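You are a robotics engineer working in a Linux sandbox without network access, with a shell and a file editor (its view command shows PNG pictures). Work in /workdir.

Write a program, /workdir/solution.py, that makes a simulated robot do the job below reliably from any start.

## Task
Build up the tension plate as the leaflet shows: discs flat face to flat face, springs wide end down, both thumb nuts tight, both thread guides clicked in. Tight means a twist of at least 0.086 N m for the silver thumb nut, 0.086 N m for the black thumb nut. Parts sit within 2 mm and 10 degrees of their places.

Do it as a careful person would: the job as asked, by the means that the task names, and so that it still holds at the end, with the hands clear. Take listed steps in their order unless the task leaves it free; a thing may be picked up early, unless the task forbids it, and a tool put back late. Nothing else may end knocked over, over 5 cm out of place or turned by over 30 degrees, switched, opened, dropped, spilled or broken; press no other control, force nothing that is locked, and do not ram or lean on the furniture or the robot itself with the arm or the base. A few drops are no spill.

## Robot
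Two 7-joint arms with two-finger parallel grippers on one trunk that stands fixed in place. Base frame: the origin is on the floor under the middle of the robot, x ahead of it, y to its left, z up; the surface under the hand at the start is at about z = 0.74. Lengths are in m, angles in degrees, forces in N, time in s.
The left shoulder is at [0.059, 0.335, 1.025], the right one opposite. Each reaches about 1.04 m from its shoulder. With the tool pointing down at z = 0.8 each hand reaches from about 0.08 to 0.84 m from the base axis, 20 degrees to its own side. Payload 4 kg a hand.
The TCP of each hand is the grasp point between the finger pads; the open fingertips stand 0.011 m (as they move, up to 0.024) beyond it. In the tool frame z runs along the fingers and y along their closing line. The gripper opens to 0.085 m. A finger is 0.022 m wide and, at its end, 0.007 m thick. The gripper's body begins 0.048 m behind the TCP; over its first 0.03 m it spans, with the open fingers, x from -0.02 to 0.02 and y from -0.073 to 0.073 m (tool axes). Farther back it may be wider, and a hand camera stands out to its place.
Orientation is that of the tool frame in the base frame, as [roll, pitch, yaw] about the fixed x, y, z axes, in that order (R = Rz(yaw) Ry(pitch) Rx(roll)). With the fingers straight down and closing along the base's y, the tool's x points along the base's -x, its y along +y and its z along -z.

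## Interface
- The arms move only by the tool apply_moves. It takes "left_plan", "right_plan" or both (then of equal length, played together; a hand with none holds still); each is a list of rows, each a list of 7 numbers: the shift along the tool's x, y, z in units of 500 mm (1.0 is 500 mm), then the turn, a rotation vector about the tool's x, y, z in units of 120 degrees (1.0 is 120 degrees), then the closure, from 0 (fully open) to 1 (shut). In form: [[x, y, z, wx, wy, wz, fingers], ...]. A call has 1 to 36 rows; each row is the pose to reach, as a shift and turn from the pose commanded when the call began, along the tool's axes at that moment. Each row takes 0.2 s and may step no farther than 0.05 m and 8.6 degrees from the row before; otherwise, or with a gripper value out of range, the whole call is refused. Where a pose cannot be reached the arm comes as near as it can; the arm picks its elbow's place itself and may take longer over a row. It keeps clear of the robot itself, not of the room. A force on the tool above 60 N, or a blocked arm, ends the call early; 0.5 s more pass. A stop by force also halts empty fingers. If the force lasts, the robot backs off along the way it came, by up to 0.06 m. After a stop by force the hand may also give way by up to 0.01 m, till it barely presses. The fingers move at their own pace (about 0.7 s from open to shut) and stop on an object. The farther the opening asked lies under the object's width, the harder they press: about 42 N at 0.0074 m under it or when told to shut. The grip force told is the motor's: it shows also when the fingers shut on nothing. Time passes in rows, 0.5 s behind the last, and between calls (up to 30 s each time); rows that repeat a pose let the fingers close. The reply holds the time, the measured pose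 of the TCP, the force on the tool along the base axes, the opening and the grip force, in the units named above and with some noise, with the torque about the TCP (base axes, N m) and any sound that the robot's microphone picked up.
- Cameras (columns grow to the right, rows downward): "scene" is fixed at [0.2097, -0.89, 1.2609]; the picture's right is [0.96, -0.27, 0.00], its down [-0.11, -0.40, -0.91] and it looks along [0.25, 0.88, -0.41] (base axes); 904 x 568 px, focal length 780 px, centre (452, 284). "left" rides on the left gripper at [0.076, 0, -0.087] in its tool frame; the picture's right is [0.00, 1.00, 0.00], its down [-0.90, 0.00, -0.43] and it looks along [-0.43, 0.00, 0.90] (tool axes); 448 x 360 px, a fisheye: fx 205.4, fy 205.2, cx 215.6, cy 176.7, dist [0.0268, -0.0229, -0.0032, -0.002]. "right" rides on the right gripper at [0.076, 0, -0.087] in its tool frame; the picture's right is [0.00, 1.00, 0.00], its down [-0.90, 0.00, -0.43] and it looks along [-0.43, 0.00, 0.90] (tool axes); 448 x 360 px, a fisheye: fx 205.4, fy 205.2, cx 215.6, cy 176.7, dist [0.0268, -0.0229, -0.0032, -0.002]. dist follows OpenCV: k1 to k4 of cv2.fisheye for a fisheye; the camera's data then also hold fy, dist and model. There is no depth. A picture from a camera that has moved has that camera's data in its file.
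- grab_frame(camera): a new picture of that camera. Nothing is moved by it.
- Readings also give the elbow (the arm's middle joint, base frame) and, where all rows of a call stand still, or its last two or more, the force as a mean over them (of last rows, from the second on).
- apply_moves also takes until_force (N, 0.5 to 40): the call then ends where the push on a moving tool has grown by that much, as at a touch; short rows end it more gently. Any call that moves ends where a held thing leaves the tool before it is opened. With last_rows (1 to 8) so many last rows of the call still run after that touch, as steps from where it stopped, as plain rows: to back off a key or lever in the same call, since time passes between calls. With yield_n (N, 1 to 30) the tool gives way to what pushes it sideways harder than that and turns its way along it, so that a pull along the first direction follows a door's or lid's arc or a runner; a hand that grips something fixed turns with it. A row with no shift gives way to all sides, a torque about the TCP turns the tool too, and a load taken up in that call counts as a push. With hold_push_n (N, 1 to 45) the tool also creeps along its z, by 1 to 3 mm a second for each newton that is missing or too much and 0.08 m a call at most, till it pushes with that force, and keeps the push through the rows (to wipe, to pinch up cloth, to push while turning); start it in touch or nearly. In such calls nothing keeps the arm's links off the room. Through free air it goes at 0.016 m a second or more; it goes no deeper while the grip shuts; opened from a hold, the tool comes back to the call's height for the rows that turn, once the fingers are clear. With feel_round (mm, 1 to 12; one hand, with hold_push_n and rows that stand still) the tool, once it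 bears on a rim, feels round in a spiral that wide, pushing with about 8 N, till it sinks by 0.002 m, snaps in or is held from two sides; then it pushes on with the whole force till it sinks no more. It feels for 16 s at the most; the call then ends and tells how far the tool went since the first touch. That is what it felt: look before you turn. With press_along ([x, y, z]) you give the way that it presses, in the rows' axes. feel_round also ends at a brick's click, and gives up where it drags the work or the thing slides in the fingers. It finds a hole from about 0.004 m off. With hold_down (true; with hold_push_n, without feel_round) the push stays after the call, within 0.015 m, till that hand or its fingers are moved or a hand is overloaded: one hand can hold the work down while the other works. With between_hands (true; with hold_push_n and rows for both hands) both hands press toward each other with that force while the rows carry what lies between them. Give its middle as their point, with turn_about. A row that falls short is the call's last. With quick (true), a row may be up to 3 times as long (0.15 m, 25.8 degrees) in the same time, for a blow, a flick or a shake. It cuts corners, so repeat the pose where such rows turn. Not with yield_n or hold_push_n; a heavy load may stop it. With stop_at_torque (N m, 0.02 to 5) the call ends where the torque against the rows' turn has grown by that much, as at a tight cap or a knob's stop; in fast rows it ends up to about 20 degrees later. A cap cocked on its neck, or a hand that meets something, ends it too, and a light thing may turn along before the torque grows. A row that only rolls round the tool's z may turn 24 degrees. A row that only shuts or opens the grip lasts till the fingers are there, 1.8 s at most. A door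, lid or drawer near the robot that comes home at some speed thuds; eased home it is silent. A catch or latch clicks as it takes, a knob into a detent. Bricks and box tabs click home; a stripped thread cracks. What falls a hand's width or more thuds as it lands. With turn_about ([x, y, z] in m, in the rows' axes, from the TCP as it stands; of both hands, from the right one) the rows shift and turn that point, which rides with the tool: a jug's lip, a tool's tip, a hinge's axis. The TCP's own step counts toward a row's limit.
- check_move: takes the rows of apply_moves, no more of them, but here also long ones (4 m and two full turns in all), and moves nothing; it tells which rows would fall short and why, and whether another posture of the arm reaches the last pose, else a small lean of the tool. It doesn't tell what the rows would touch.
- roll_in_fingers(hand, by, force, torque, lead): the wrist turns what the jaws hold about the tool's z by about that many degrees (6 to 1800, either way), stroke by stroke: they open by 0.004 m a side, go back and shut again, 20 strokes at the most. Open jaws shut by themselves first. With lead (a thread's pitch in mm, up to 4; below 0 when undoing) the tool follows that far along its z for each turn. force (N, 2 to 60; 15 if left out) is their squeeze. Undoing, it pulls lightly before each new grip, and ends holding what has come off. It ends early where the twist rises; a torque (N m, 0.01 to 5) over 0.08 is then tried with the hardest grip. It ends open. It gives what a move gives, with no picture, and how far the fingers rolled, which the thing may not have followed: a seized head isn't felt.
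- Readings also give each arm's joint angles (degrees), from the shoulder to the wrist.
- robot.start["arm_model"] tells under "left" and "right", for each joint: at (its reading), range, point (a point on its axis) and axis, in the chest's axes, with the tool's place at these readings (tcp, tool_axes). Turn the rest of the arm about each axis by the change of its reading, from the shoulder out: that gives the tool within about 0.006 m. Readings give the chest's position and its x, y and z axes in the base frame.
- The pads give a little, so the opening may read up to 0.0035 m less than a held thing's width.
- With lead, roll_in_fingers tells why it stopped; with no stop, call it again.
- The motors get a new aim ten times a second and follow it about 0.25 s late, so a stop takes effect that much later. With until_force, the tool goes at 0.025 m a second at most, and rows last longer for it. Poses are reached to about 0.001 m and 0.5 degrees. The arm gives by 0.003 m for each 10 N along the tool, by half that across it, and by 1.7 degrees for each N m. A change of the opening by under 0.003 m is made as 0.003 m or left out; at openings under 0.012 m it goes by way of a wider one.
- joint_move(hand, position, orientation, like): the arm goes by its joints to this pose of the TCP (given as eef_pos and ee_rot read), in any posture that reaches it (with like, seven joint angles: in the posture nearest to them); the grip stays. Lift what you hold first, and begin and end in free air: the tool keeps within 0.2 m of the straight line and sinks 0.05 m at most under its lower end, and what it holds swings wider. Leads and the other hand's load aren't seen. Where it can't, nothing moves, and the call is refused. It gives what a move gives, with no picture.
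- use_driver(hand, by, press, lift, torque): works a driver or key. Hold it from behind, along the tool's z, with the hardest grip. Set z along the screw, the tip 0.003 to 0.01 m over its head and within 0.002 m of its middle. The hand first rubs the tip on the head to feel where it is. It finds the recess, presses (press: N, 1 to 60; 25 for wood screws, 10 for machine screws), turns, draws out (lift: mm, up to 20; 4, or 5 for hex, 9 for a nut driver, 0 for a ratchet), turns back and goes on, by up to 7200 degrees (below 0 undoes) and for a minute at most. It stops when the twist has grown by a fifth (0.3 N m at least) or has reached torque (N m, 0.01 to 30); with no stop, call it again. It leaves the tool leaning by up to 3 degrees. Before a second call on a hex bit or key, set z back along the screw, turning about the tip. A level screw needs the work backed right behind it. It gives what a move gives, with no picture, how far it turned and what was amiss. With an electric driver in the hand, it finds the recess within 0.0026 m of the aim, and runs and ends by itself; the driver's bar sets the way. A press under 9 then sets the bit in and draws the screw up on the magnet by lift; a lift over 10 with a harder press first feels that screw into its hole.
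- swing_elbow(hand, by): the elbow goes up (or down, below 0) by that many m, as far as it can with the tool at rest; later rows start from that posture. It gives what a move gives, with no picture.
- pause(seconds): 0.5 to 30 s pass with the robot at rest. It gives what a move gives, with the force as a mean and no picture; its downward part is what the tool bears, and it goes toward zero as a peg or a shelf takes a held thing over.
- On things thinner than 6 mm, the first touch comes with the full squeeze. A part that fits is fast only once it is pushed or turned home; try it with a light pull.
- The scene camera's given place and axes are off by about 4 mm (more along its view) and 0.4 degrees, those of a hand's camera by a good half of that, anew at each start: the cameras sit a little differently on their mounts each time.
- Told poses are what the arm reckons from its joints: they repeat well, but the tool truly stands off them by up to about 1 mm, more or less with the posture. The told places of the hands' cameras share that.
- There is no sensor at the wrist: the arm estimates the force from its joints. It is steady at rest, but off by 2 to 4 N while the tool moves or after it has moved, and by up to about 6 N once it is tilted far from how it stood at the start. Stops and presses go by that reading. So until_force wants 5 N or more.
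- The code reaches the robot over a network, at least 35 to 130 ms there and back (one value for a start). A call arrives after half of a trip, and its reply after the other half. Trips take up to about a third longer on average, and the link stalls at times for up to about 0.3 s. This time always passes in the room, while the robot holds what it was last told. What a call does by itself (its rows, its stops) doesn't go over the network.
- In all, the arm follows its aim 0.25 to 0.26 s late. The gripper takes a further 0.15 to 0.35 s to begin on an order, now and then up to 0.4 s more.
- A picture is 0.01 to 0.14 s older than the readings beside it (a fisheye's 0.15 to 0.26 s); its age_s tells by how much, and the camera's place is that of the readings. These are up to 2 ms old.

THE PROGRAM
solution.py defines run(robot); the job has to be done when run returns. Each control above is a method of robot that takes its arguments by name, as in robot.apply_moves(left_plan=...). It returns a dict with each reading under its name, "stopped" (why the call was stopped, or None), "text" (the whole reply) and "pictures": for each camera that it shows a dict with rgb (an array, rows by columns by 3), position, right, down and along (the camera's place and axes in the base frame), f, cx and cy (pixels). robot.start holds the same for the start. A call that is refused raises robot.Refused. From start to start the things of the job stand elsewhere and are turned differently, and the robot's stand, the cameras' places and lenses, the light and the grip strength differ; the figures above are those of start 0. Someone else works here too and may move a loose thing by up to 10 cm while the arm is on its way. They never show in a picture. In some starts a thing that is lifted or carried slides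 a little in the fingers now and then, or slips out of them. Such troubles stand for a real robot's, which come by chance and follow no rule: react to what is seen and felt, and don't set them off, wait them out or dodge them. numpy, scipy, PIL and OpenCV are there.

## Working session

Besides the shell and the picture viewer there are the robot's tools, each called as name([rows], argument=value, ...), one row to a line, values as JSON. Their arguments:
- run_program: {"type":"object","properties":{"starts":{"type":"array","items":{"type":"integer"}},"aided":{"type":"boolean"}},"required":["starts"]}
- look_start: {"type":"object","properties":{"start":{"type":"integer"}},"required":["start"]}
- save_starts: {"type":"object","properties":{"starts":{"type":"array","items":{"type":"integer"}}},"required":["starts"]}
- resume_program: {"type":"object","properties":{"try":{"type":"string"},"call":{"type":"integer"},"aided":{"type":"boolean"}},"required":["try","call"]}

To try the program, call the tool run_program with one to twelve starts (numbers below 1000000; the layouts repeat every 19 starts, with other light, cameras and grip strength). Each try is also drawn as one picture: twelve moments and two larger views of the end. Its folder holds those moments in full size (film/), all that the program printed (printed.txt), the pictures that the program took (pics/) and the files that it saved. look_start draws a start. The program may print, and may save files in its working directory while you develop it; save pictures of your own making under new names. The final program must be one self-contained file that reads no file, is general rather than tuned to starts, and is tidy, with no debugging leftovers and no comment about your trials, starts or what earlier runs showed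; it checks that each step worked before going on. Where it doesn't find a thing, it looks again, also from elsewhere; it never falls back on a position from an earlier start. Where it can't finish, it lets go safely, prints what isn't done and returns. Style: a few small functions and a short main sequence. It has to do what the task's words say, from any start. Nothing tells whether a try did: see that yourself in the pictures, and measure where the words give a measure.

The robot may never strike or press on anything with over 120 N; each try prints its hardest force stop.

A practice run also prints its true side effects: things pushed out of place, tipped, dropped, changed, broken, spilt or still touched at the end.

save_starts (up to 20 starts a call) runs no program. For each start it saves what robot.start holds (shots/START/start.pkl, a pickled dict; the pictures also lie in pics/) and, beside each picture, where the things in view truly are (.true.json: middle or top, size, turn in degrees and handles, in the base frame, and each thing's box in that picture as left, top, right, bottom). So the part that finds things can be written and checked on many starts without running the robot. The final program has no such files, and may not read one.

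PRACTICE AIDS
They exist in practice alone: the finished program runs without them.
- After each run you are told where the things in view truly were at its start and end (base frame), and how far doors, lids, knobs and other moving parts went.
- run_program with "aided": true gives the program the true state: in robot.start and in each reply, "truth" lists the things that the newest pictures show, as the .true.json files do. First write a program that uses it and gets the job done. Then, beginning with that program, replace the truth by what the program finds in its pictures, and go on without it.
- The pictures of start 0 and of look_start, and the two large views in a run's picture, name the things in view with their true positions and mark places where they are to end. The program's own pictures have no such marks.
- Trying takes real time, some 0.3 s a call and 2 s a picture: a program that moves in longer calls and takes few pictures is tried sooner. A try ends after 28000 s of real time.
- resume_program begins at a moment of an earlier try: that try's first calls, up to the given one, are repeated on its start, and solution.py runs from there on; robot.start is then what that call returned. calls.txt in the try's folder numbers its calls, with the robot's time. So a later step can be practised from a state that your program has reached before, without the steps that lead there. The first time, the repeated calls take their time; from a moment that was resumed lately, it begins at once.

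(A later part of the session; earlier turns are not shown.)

```bash
cd /workdir; wc -l src/*; cat build.sh; cat src/10_base.py src/20_view.py
```

```text
   92 src/10_base.py
   83 src/20_view.py
  191 src/30_hand.py
  186 src/40_bench.py
  273 src/50_parts.py
  174 src/60_grips.py
  269 src/70_moves.py
  216 src/80_job.py
 1484 total
#!/bin/bash
# usage: build.sh [experiment file]
cd /workdir; cat src/*.py > lib.py; cat dev_head.py >> lib.py; cp lib.py solution.py; [ -n "$1" ] && cat "$1" >> solution.py; python3 -c "import solution"
"""Builds up the thread tension plate in the leaflet's order, finding everything with the hand cameras.

Lengths are in mm and angles in degrees. Places are in the plate's frame: its origin is on the table under the
plate's middle, with x away from the robot, y to the left and z up.
"""
from dataclasses import dataclass, field, replace
from functools import cache, cached_property
from itertools import combinations, islice, product

import cv2
import numpy as np
from scipy import ndimage, optimize
from scipy.spatial.transform import Rotation

UP = np.array([0.0, 0.0, 1.0])
FULL_OPEN = 85.3
SIDES = {"right": -1, "left": 1}


class Trouble(Exception):
    """A step that did not work."""


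def about(axis, degrees):
    return Rotation.from_euler(axis, degrees, degrees=True).as_matrix()


def unit(v):
    return v / (np.linalg.norm(v, axis=-1, keepdims=True) + 1e-12)


def dot(a, b):
    return np.einsum("...i,...i->...", a, b)


def grid(*ranges):
    return np.stack(np.meshgrid(*ranges, indexing="ij"), -1).reshape(-1, len(ranges)).astype(float)


def ring(radius, height):
    angles = np.linspace(0, 2 * np.pi, max(8, round(2.5 * radius)), endpoint=False)
    return np.column_stack([radius * np.cos(angles), radius * np.sin(angles), np.full(len(angles), height)])


def blur(image, sigma):
    return cv2.GaussianBlur(image, (0, 0), sigma)


@dataclass
class Frame:
    """An origin and three axes, as the columns of a matrix."""
    origin: np.ndarray
    axes: np.ndarray

    @classmethod
    def flat(cls, x, y, yaw, z=0.0):
        return cls(np.array([x, y, z], float), about("z", yaw))

    def outer(self, points):
        return self.origin + np.asarray(points) @ self.axes.T

    def inner(self, points):
        return (np.asarray(points) - self.origin) @ self.axes


@dataclass
class Box:
    """A block between two corners of a frame."""
    low: tuple
    high: tuple
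    frame: Frame = field(default_factory=lambda: Frame.flat(0, 0, 0))

    def gap(self, points):
        """How far the points are outside; below zero inside."""
        p = self.frame.inner(points)
        over = np.maximum(self.low - p, p - self.high)
        return np.linalg.norm(np.maximum(over, 0), axis=-1) + np.minimum(over.max(-1), 0)

    @property
    def borders(self):
        """Its edges above the table, as the ends of short pieces."""
        corners = grid(*zip(np.maximum(self.low, [-np.inf, -np.inf, 0]), self.high))
        lines = [np.linspace(a, b, int(np.abs(b - a).max() / 8) + 2) for a, b in combinations(corners, 2) if (a != b).sum() == 1]
        return self.frame.outer(np.vstack([np.stack([ends[:-1], ends[1:]], 1) for ends in lines]))

    def hides(self, points, eye):
        p = self.frame.inner(points)
        ray = self.frame.inner(eye) - p + 1e-9
        a, b = (np.add(self.low, 1) - p) / ray, (np.subtract(self.high, 1) - p) / ray
        return np.minimum(a, b).max(-1).clip(0) < np.maximum(a, b).min(-1).clip(None, 1)


# ---------------------------------------------------------------- pictures

OPEN_GRIPPER = np.array([[10, 360], [20, 295], [52, 238], [92, 234], [126, 196], [156, 196], [158, 238], [142, 276],
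                         [152, 283], [278, 283], [288, 276], [272, 238], [272, 196], [304, 196], [338, 234],
                         [376, 238], [412, 295], [422, 360]])


def lookup(image, pixels):
    """The image's values at the pixels, interpolated; zero outside."""
    flat = pixels.reshape(-1, 2).astype(np.float32)
    padded = np.pad(flat, ((0, -len(flat) % 1024), (0, 0))).reshape(-1, 1024, 2)
    values = cv2.remap(image, padded, None, cv2.INTER_LINEAR).reshape(-1, *image.shape[2:])
    return values[:len(flat)].reshape(pixels.shape[:-1] + image.shape[2:])


def edge_field(image):
    """Each edge as a vector at twice its normal's angle, about as long for a faint edge as for a strong one."""
    gx, gy = cv2.Sobel(image, cv2.CV_32F, 1, 0), cv2.Sobel(image, cv2.CV_32F, 0, 1)
    xx, yy, xy = dot(gx, gx), dot(gy, gy), dot(gx, gy)
    strength = np.sqrt(xx + yy) + 1e-6
    noise = np.median(strength[strength > 1e-3])
    return np.dstack([xx - yy, 2 * xy]) / (strength * (np.sqrt(blur(xx + yy, 3)) + 2 * noise))[..., None]


@cache
def free_pixels(shape, cx, cy, radius):
    """One where a hand camera sees past its open gripper, zero elsewhere."""
    rows, columns = np.indices(shape)
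    return cv2.fillPoly(np.float32(np.hypot(columns - cx, rows - cy) < radius), [OPEN_GRIPPER], 0)


class View:
    """One fisheye picture with the place of its camera."""

    def __init__(self, picture, tool, mount, frame):
        self.picture, self.tool, self.kept_edges = picture, tool, None
        self.free = free_pixels(picture["rgb"].shape[:2], picture["cx"], picture["cy"], picture["f"])
        self.remount(mount, frame)

    @property
    def rgb(self):
        return np.float32(self.picture["rgb"])

    def remount(self, mount, frame):
        """Corrects the camera's told place by a shift and a turn along the tool's axes."""
        told = np.array([self.picture[k] for k in ("right", "down", "along")], float).T
        self.eye = frame.inner(np.multiply(self.picture["position"], 1000) + self.tool @ mount[:3])
        self.axes = frame.axes.T @ Rotation.from_rotvec(self.tool @ mount[3:], degrees=True).as_matrix() @ told

    @cached_property
    def tone(self):
        """Log colour as lightness, redness and blueness, each against the table's."""
        log = np.log(blur(self.rgb, 0.6) + 8)
        seen = log[self.free > 0]
        low, high = np.percentile(seen.mean(1), [55, 90])
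        log -= np.median(seen[(seen.mean(1) >= low) & (seen.mean(1) <= high)], 0)
        return np.dstack([log.mean(2), log[..., 0] - log[..., 1], log[..., 2] - log[..., 1]])

    def edges(self, bench):
        """The edge field at twice the picture's size, in thousandths, less what the bench's own borders explain."""
        if self.kept_edges is None:
            edges = edge_field(blur(cv2.resize(self.rgb, None, fx=2, fy=2, interpolation=cv2.INTER_CUBIC), 1.0))
            pieces, known = bench.borders[self.shows(bench.borders).all(1)], np.zeros_like(edges)
            for start, end in 2 * self.project(pieces[~bench.hides(pieces.mean(1), self.eye)]) + 0.5:
                u, v = unit(end - start)
                cv2.line(known, np.int32(start.round()), np.int32(end.round()), (v * v - u * u, -2 * u * v), 7)
            self.kept_edges = np.int16(1000 * (edges - dot(edges, known).clip(0)[..., None] * known))
        return self.kept_edges

    def project(self, points):
        p, q = self.picture, (points - self.eye) @ self.axes
        radius = np.hypot(q[..., 0], q[..., 1]) + 1e-12
        angle = np.arctan2(radius, q[..., 2])
        bent = np.where(angle < 1.3, angle * np.polyval([*p["dist"][::-1], 1], angle ** 2), 9) / radius
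        return q[..., :2] * bent[..., None] * [p["f"], p["fy"]] + [p["cx"], p["cy"]]

    def sample(self, image, points):
        return lookup(image, self.project(points))

    def shows(self, points):
        return self.sample(self.free, points) > 0.99
```

```bash
cd /workdir; cat src/30_hand.py src/40_bench.py
```

```text
# ---------------------------------------------------------------- the hands

CRUISE = 140
CAMERA = 76, 0, -87
ROUGH_PLATE = 500, 0, 0, 740


@dataclass
class Pose:
    """Where the TCP is. The fingers point down, the camera toward the robot; they lean left, tilt away, then yaw."""
    place: np.ndarray
    yaw: float
    tilt: float = 0.0
    lean: float = 0.0

    @property
    def frame(self):
        return Frame(self.place, about("ZYX", [self.yaw, -self.tilt, self.lean]) * [-1, 1, -1])

    def apart(self, other):
        """The distance and the angle between two poses."""
        return np.linalg.norm(other.place - self.place), np.linalg.norm([other.yaw - self.yaw, other.tilt - self.tilt, other.lean - self.lean])

    def moved(self, shift):
        return replace(self, place=self.place + shift)

    def toward(self, other, share):
        return Pose(*(a + share * (b - a) for a, b in zip(vars(self).values(), vars(other).values())))


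def line(start, end, step):
    """The poses of a straight move, no more than a step or 8 degrees apart."""
    count = int(max(np.divide(start.apart(end), [step, 7.5]))) + 1
    return [start.toward(end, (k + 1) / count) for k in range(count)]


def detour(start, end):
    """The corners of a way that goes up, across well in front of the leaflet, and down."""
    def raised(pose):
        return pose.moved(UP * max(CRUISE - pose.place[2], 0))

    def drawn_back(pose):
        return Pose(np.minimum(raised(pose).place, [-20, np.inf, np.inf]), pose.yaw)
    return [raised(start), drawn_back(start), drawn_back(end), raised(end), end]


def fingertip(opening):
    """How far the fingertips stand beyond the TCP."""
    return np.sqrt(57.15 ** 2 - (opening / 2 - 5.7) ** 2) - 32.7


class Hand:
    """One arm with its gripper and camera, moved by poses in the plate's frame as this arm reckons it."""

    def __init__(self, robot, name):
        self.robot, self.name, self.side = robot, name, SIDES[name]
        self.reply, self.opening, self.other = robot.start, FULL_OPEN, None
        self.held, self.held_width = None, 0
        self.mount, self.plate = np.zeros(6), Frame.flat(*ROUGH_PLATE)
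        self.take_up()

    def read(self, key):
        return self.reply[f"{self.name}_{key}"]

    @property
    def tool(self):
        return Frame(self.plate.inner(np.multiply(self.read("eef_pos"), 1000)),
                     self.plate.axes.T @ about("xyz", self.read("ee_rot")))

    @property
    def width(self):
        return 1000 * self.read("width")

    def take_up(self):
        """Starts over from the measured pose where the commanded one is no longer known."""
        self.aim, self.settled = self.tool, 0
        near = self.side * (135 - self.read("joint angles")[6])
        yaw, pitch, lean = Rotation.from_matrix(self.aim.axes * [-1, 1, -1]).as_euler("ZYX", degrees=True)
        self.pose = Pose(self.aim.origin, near + (yaw - near + 180) % 360 - 180, -pitch, lean)

    def call(self, control, **arguments):
        self.reply = getattr(self.robot, control)(hand=self.name, **arguments)
        self.take_up()
        return self.reply

    def plan(self, poses):
        closure = float(np.clip(1 - self.opening / FULL_OPEN, 0, 1))
        turns = Rotation.from_matrix([self.aim.axes.T @ pose.frame.axes for pose in poses]).as_rotvec(degrees=True)
        return {f"{self.name}_plan": [[*(self.aim.inner(pose.place) / 500), *(turn / 120), closure]
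                                      for pose, turn in zip(poses, turns)]}

    def play(self, poses, **options):
        """Runs the poses as one call and tells whether the last was reached."""
        self.reply = self.robot.apply_moves(**self.plan(poses), **options)
        if "left the tool" in (self.reply["stopped"] or "") or self.width < 1.5:
            self.held = None
        goal, tool = poses[-1].frame, self.tool
        miss, twist = tool.origin - goal.origin, Rotation.from_matrix(tool.axes @ goal.axes.T).as_rotvec(degrees=True)
        off, gentle = max(np.linalg.norm(miss), 2 * np.linalg.norm(twist)), "until_force" in options
        if self.reply["stopped"] or "hold_push_n" in options or "out of reach" in self.reply["text"] or (off > 3 and not gentle):
            self.take_up()
        else:
            self.settled += 1
            share = 0 if off > 3 else 1 / min(self.settled + 1, 6)
            self.aim = Frame(goal.origin + share * miss, Rotation.from_rotvec(share * twist, degrees=True).as_matrix() @ goal.axes)
            self.pose = poses[-1]
        return not self.reply["stopped"] and off < (3 if gentle else 7)

    def follow(self, corners, step=40, **options):
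        """Moves from corner to corner, coming to rest at each; tells whether the last was reached."""
        poses, start = [self.pose], self.pose
        for corner in corners:
            if sum(start.apart(corner)) > 0.01:
                poses += line(start, corner, step) + [corner]
            start = corner
        calls = [poses[k:k + 22] for k in range(0, len(poses), 22)]
        return all(self.play(rows + rows[-1:] * 2, **options) for rows in calls)

    def go(self, *corners, step=40):
        if not self.follow(corners, step):
            raise Trouble(f"the {self.name} hand did not get there ({self.reply['stopped'] or 'out of reach'})")

    def line_up(self, pose):
        """Goes to a pose near by, and makes up for what it misses it by sideways."""
        for _ in range(3):
            self.go(pose, step=10)
            if np.linalg.norm((self.tool.origin - pose.place)[:2]) < 0.7:
                return
            self.take_up()

    def lower(self, pose, force=9):
        """Moves gently and tells whether it got there without meeting that force."""
        return self.follow([pose], 4, until_force=force)

    def check_hold(self):
        if not self.held:
            raise Trouble(f"a part slipped out of the {self.name} hand")
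        if abs(self.width - self.held_width) > 3:
            raise Trouble(f"the {self.held.kind.name} turned in the fingers")

    def feel_round(self):
        """Presses the held part down and feels round for the place where it sinks."""
        self.play([self.pose] * 3, hold_push_n=6, feel_round=3, press_along=list(-UP @ self.aim.axes))

    def reaches(self, corners):
        self.other.park()
        poses = [p for a, b in zip([self.pose] + corners, corners) for p in (a.toward(b, 0.34), a.toward(b, 0.67), b)]
        return "every row is in reach" in self.robot.check_move(**self.plan(poses))["text"]

    def fingers(self, opening):
        self.opening = opening
        self.play([self.pose] * 3)

    def pinch(self, width):
        """Shuts gently with the fingertips pressed down, to catch a rim that lies flat on something, and lifts a little."""
        self.lower(self.pose.moved(UP * -10), 6)
        self.play([self.pose] * 3, hold_push_n=14)
        self.opening = width - 4
        self.play([self.pose] * 6, hold_push_n=14)
        self.follow([self.pose.moved(UP * 16)], 3)
        self.take_up()
        self.play([self.pose] * 3)

    def look(self):
        picture = self.robot.grab_frame(camera=self.name)["pictures"][self.name]
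        return View(picture, about("xyz", self.read("ee_rot")), self.mount, self.plate)

    def rest_pose(self, out):
        return Pose(self.plate.inner([320, out * self.side, 1000]), 20.0 * self.side)

    def set_posture(self, out):
        """Brings the arm by its joints into its working posture, elbow up, this far out to its side."""
        frame = self.rest_pose(out).frame
        angles = Rotation.from_matrix(self.plate.axes @ frame.axes).as_euler("xyz", degrees=True)
        self.call("joint_move", position=list(self.plate.outer(frame.origin) / 1000), orientation=list(angles),
                  like=[-20, 10, -30, 105, 10, 70, 130])

    def park(self):
        """Takes the hand up and out of the way, and undoes whatever posture the arm has drifted into."""
        rest = self.rest_pose(400)
        if np.linalg.norm(self.pose.place - rest.place) > 5:
            any(self.follow(detour(self.pose, rest)) for _ in range(3))
            self.set_posture(400)

    def get_ready(self):
        """Has the other hand out of the way and this one's wrist bent the usual way."""
        self.other.park()
        if self.read("joint angles")[5] < 0:
            self.park()


# ---------------------------------------------------------------- the plate, the boards and the leaflet

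PLATE_TOP = 34.0
WALL = 210
LEAFLET_LEAN = about("y", 14)
PEGS, PEG_TOP = grid([-30], [84, 28, -28, -84], [22]), 26
BOLTS = grid([-35, 35], [-74, 74], [10.5])


@dataclass(frozen=True)
class Post:
    """A post, a peg or a hole, with the height of its mouth and its thread's pitch."""
    name: str
    x: float
    y: float
    top: float
    pitch: float = 0.0


MAIN, PRE = Post("main post", 0, -33, 82, 1.0), Post("pre-tension post", 0, 33, 68, 0.8)
RIGHT_HOLE, LEFT_HOLE = Post("right hole", 0, -82, PLATE_TOP), Post("left hole", 0, 82, PLATE_TOP)


def contrast(views, images, frames, inside, outside):
    """For each frame (x, y, yaw): how much higher the images are at a pattern's inside points than outside."""
    angles = np.radians(frames[:, 2:])
    total = np.zeros(len(frames))
    for view, image in zip(views, images):
        means, shares = [], []
        for x, y, z in (inside.T, outside.T):
            points = np.stack([frames[:, :1] + x * np.cos(angles) - y * np.sin(angles),
                               frames[:, 1:2] + x * np.sin(angles) + y * np.cos(angles), z + 0 * angles], -1)
            value, shown = np.moveaxis(view.sample(np.dstack([image * view.free, view.free]), points), -1, 0)
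            means.append(value.sum(1) / (shown.sum(1) + 1e-6))
            shares.append(shown.mean(1))
        total += (means[0] - means[1]) * np.minimum(*shares)
    return total / len(views)


def fit_pattern(name, views, images, ranges, inside, outside):
    """The frame within the ranges of x, y and yaw where a pattern shows best, sought on ever finer grids."""
    frames, step = grid(*ranges), np.array([r[1] - r[0] for r in ranges], float)
    for _ in range(6):
        scores = np.concatenate([contrast(views, images, frames[i:i + 4000], inside, outside)
                                 for i in range(0, len(frames), 4000)])
        best, step = frames[scores.argmax()], step / 2
        frames = best + grid(*[range(-2, 3)] * 3) * step
    LOG(name, best, scores.max())
    if scores.max() < 0.1:
        raise Trouble(f"the {name} was not found")
    return Frame.flat(*best)


def darkness(view):
    return np.clip(-2 * view.tone[..., 0] - 0.6, 0, 1)


def find_plate(views):
    """The plate, by the dark ledge of its base between the light table and the light top."""
    along = np.linspace(-81, 81, 12)
    around = np.vstack([grid([-51], along, [0]), grid([-24], along, [34]), grid([-42, -38, -34, -30], [-91, 91], [0])])
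    return fit_pattern("plate", views, [darkness(v) for v in views],
                       (range(-140, 200, 4), range(-240, 240, 8), range(-10, 11, 5)), grid([-42, -37, -32], along, [8]), around)


def find_hole(view, place, reach):
    """The middle of the small dark hole near a place on the plate's top, or None."""
    steps = np.arange(-reach - 5, reach + 5, 0.25)
    points = (place + grid(steps, steps, [0])).reshape(len(steps), len(steps), 3)
    patch = view.sample(view.rgb, points).mean(2)
    around = cv2.resize(ndimage.median_filter(patch[::4, ::4], 11), patch.shape)
    inner = np.linalg.norm(points - place, axis=-1) < reach
    centre = points[inner][(blur(patch, 5) / (around + 1))[inner].argmin()]
    for _ in range(3):
        distance = np.linalg.norm(points - centre, axis=-1)
        rim = (distance > 3.8) & (distance < 5)
        level = np.median(patch[rim])
        weight = np.clip(0.85 * level - patch, 0, None) * (distance < 3.8) + 1e-9 * (distance < 1)
        centre = np.average(points.reshape(-1, 3), 0, weight.ravel())
    clean = patch[rim].std() < 0.12 * level and patch[distance < 1].mean() < 0.7 * level
    return centre if clean and view.shows(points[rim]).all() else None


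def fit_mount(hand, views, reach, table=None):
    """Sets the camera's mount and the hand's frame of the plate so that all views agree on the plate's two holes."""
    found = [(view, hole, find_hole(view, hole, reach)) for view in views for hole in grid([0], [RIGHT_HOLE.y, LEFT_HOLE.y], [PLATE_TOP])]
    found = [(view, hole, view.project(centre)) for view, hole, centre in found if centre is not None]
    if len(found) < 6:
        raise Trouble("the plate's holes were not seen well enough")

    def errors(x):
        hand.mount, hand.plate = x[:6], Frame.flat(*x[6:])
        for view in views:
            view.remount(hand.mount, hand.plate)
        return np.concatenate([view.project(hole) - pixel for view, hole, pixel in found]
                              + [x[:3] / 20, x[3:6] / 2, [2 * (x[9] - (table or x[9]))]])
    start = np.r_[hand.mount, hand.plate.origin[:2], 0, hand.plate.origin[2]]
    e = errors(optimize.least_squares(errors, start, loss="soft_l1", f_scale=0.3).x)
    LOG("calib", hand.name, len(found), hand.mount, hand.plate.origin, hand.plate.axes[1, 0] * 57.3, e[:-7].std())
    hand.take_up()


def calibrate(hand):
    """Looks at the plate from all sides and touches its top, to learn where it is for this arm; gives the views."""
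    hand.other.park()
    views = []
    for x, y, z, yaw, tilt in ((-40, 0, 140, 0, 0), (-10, 45, 115, 0, 0), (-10, -45, 115, 0, 0), (0, 0, 125, 0, 25),
                               (-60, 0, 120, 45, 0), (-60, 0, 130, 135, 0), (-60, 0, 125, 180, 0), (-40, 0, 125, 180, -25),
                               (-30, 0, 130, 90, 0)):
        hand.follow([Pose(np.array([x, y * hand.side, z], float), yaw * hand.side, tilt)])
        views.append(hand.look())
    fit_mount(hand, views, 9)
    touch = Pose(UP * (PLATE_TOP + fingertip(0)), 90 * hand.side)
    hand.opening = 0
    hand.go(touch.moved(UP * 70), touch.moved(UP * 8))
    hand.lower(touch.moved(UP * -8))
    table = hand.plate.origin[2] + hand.tool.origin[2] - touch.place[2]
    hand.go(touch.moved(UP * 80))
    hand.fingers(FULL_OPEN)
    fit_mount(hand, views, 3, table if abs(table - hand.plate.origin[2]) < 3 else None)
    return views


def find_board(views, side):
    """A peg board, by the outline of its warm wood."""
    def outline(x, y):
        return np.vstack([grid([-x, x], np.linspace(-100, 100, 9), [10]), grid(np.linspace(-48, 48, 5), [-y, y], [10])])
    wood = [np.clip(5 * (v.tone[..., 1] - v.tone[..., 2]) - 0.6, 0, 1) for v in views]
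    return fit_pattern("peg board", views, wood, (range(-200, 130, 10), side * np.arange(60, 480, 12), range(-48, 49, 8)),
                       np.vstack([outline(56, 108), outline(50, 102)]), np.vstack([outline(60, 112), outline(66, 118)]))


def find_leaflet(views):
    """The foot of the leaning leaflet, by the two dark bars of its view from above."""
    def on_sheet(ups, alongs):
        return grid([0], alongs, ups) @ LEAFLET_LEAN.T
    bars = np.linspace(-163, -41, 8)
    paper = np.vstack([on_sheet([10, 34, 64, 89], bars), on_sheet([18, 21, 24, 74, 78, 81] * 2, [-174, -30])])
    return fit_pattern("leaflet", views, [darkness(v) for v in views],
                       (range(50, 130, 4), range(-130, 130, 8), range(-12, 13, 3)), on_sheet([18, 24, 74, 81], bars), paper)


class Bench:
    """The things on the table that a hand has to keep clear of."""

    def __init__(self, boards, leaflet):
        self.parts = []
        self.top = Box((-28, -97, 26), (28, 97, PLATE_TOP))
        self.floors = [Box((-45, -85, -9), (45, 85, 8)), Box((-18, -60, -9), (18, 60, 32))]
        self.floors += [Box((-58, -110, -9), (58, 110, 10), board) for board in boards]
        self.leaflet = Box((-1, -213, -99), (200, 213, 310), Frame(leaflet.origin, leaflet.axes @ LEAFLET_LEAN))
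        self.borders = np.vstack([box.borders for box in (self.top, self.leaflet, *self.floors)]
                                 + [bolt + np.stack([ring(4.6, 0), np.roll(ring(4.6, 0), 1, 0)], 1) for bolt in BOLTS])
        self.pegs = np.vstack([board.outer(PEGS) for board in boards])
        self.pillars = [(0, post.y, 4.5, post.top) for post in (MAIN, PRE)] + [(x, y, 4.5, z) for x, y, z in BOLTS]
        self.pillars += [(x, y, 7, PEG_TOP) for x, y, _ in [*self.pegs, *(board.outer([30, -28, 0]) for board in boards)]]
        self.relief = np.zeros((800, 1400), np.float32)
        for box in self.floors:
            corners = box.frame.outer((np.array(box.high) - 2.5) * [[1, 1, 0], [1, -1, 0], [-1, -1, 0], [-1, 1, 0]])
            cv2.fillPoly(self.relief, [np.int32(corners[:, 1::-1] + [700.5, 400.5])], box.high[2])
        for x, y, _ in self.pegs:
            cv2.circle(self.relief, (round(y) + 700, round(x) + 400), 5, 20, -1)

    def forget(self, part):
        self.parts = [other for other in self.parts if not other.overlaps(part)]

    def height(self, points):
        """The height of what bears a thing at these points, leaving out the plate's overhanging top."""
        return self.relief[(points[..., 0] + 400.5).astype(int).clip(0, 799), (points[..., 1] + 700.5).astype(int).clip(0, 1399)]

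    def on_plate(self, places):
        return (np.abs(places[:, :2]) < self.top.high[:2]).all(1)

    def hides(self, points, eye):
        return np.any([box.hides(points, eye) for box in (self.top, self.leaflet, *self.floors)], 0)

    def gap(self, points, but=None):
        """How far each point is from the nearest thing, leaving out what stands at one place."""
        pillars = np.array(self.pillars + [part.pillar for part in self.parts])
        if but is not None:
            pillars = pillars[np.linalg.norm(pillars[:, :2] - but[:2], axis=1) > 7]
        aside = np.linalg.norm(points[:, None, :2] - pillars[:, :2], axis=2) - pillars[:, 2]
        return np.min([points[:, 2], WALL - points[:, 0], np.maximum(aside, points[:, 2:] - pillars[:, 3]).min(1),
                       *(box.gap(points) for box in (self.top, self.leaflet, *self.floors))], 0)
```

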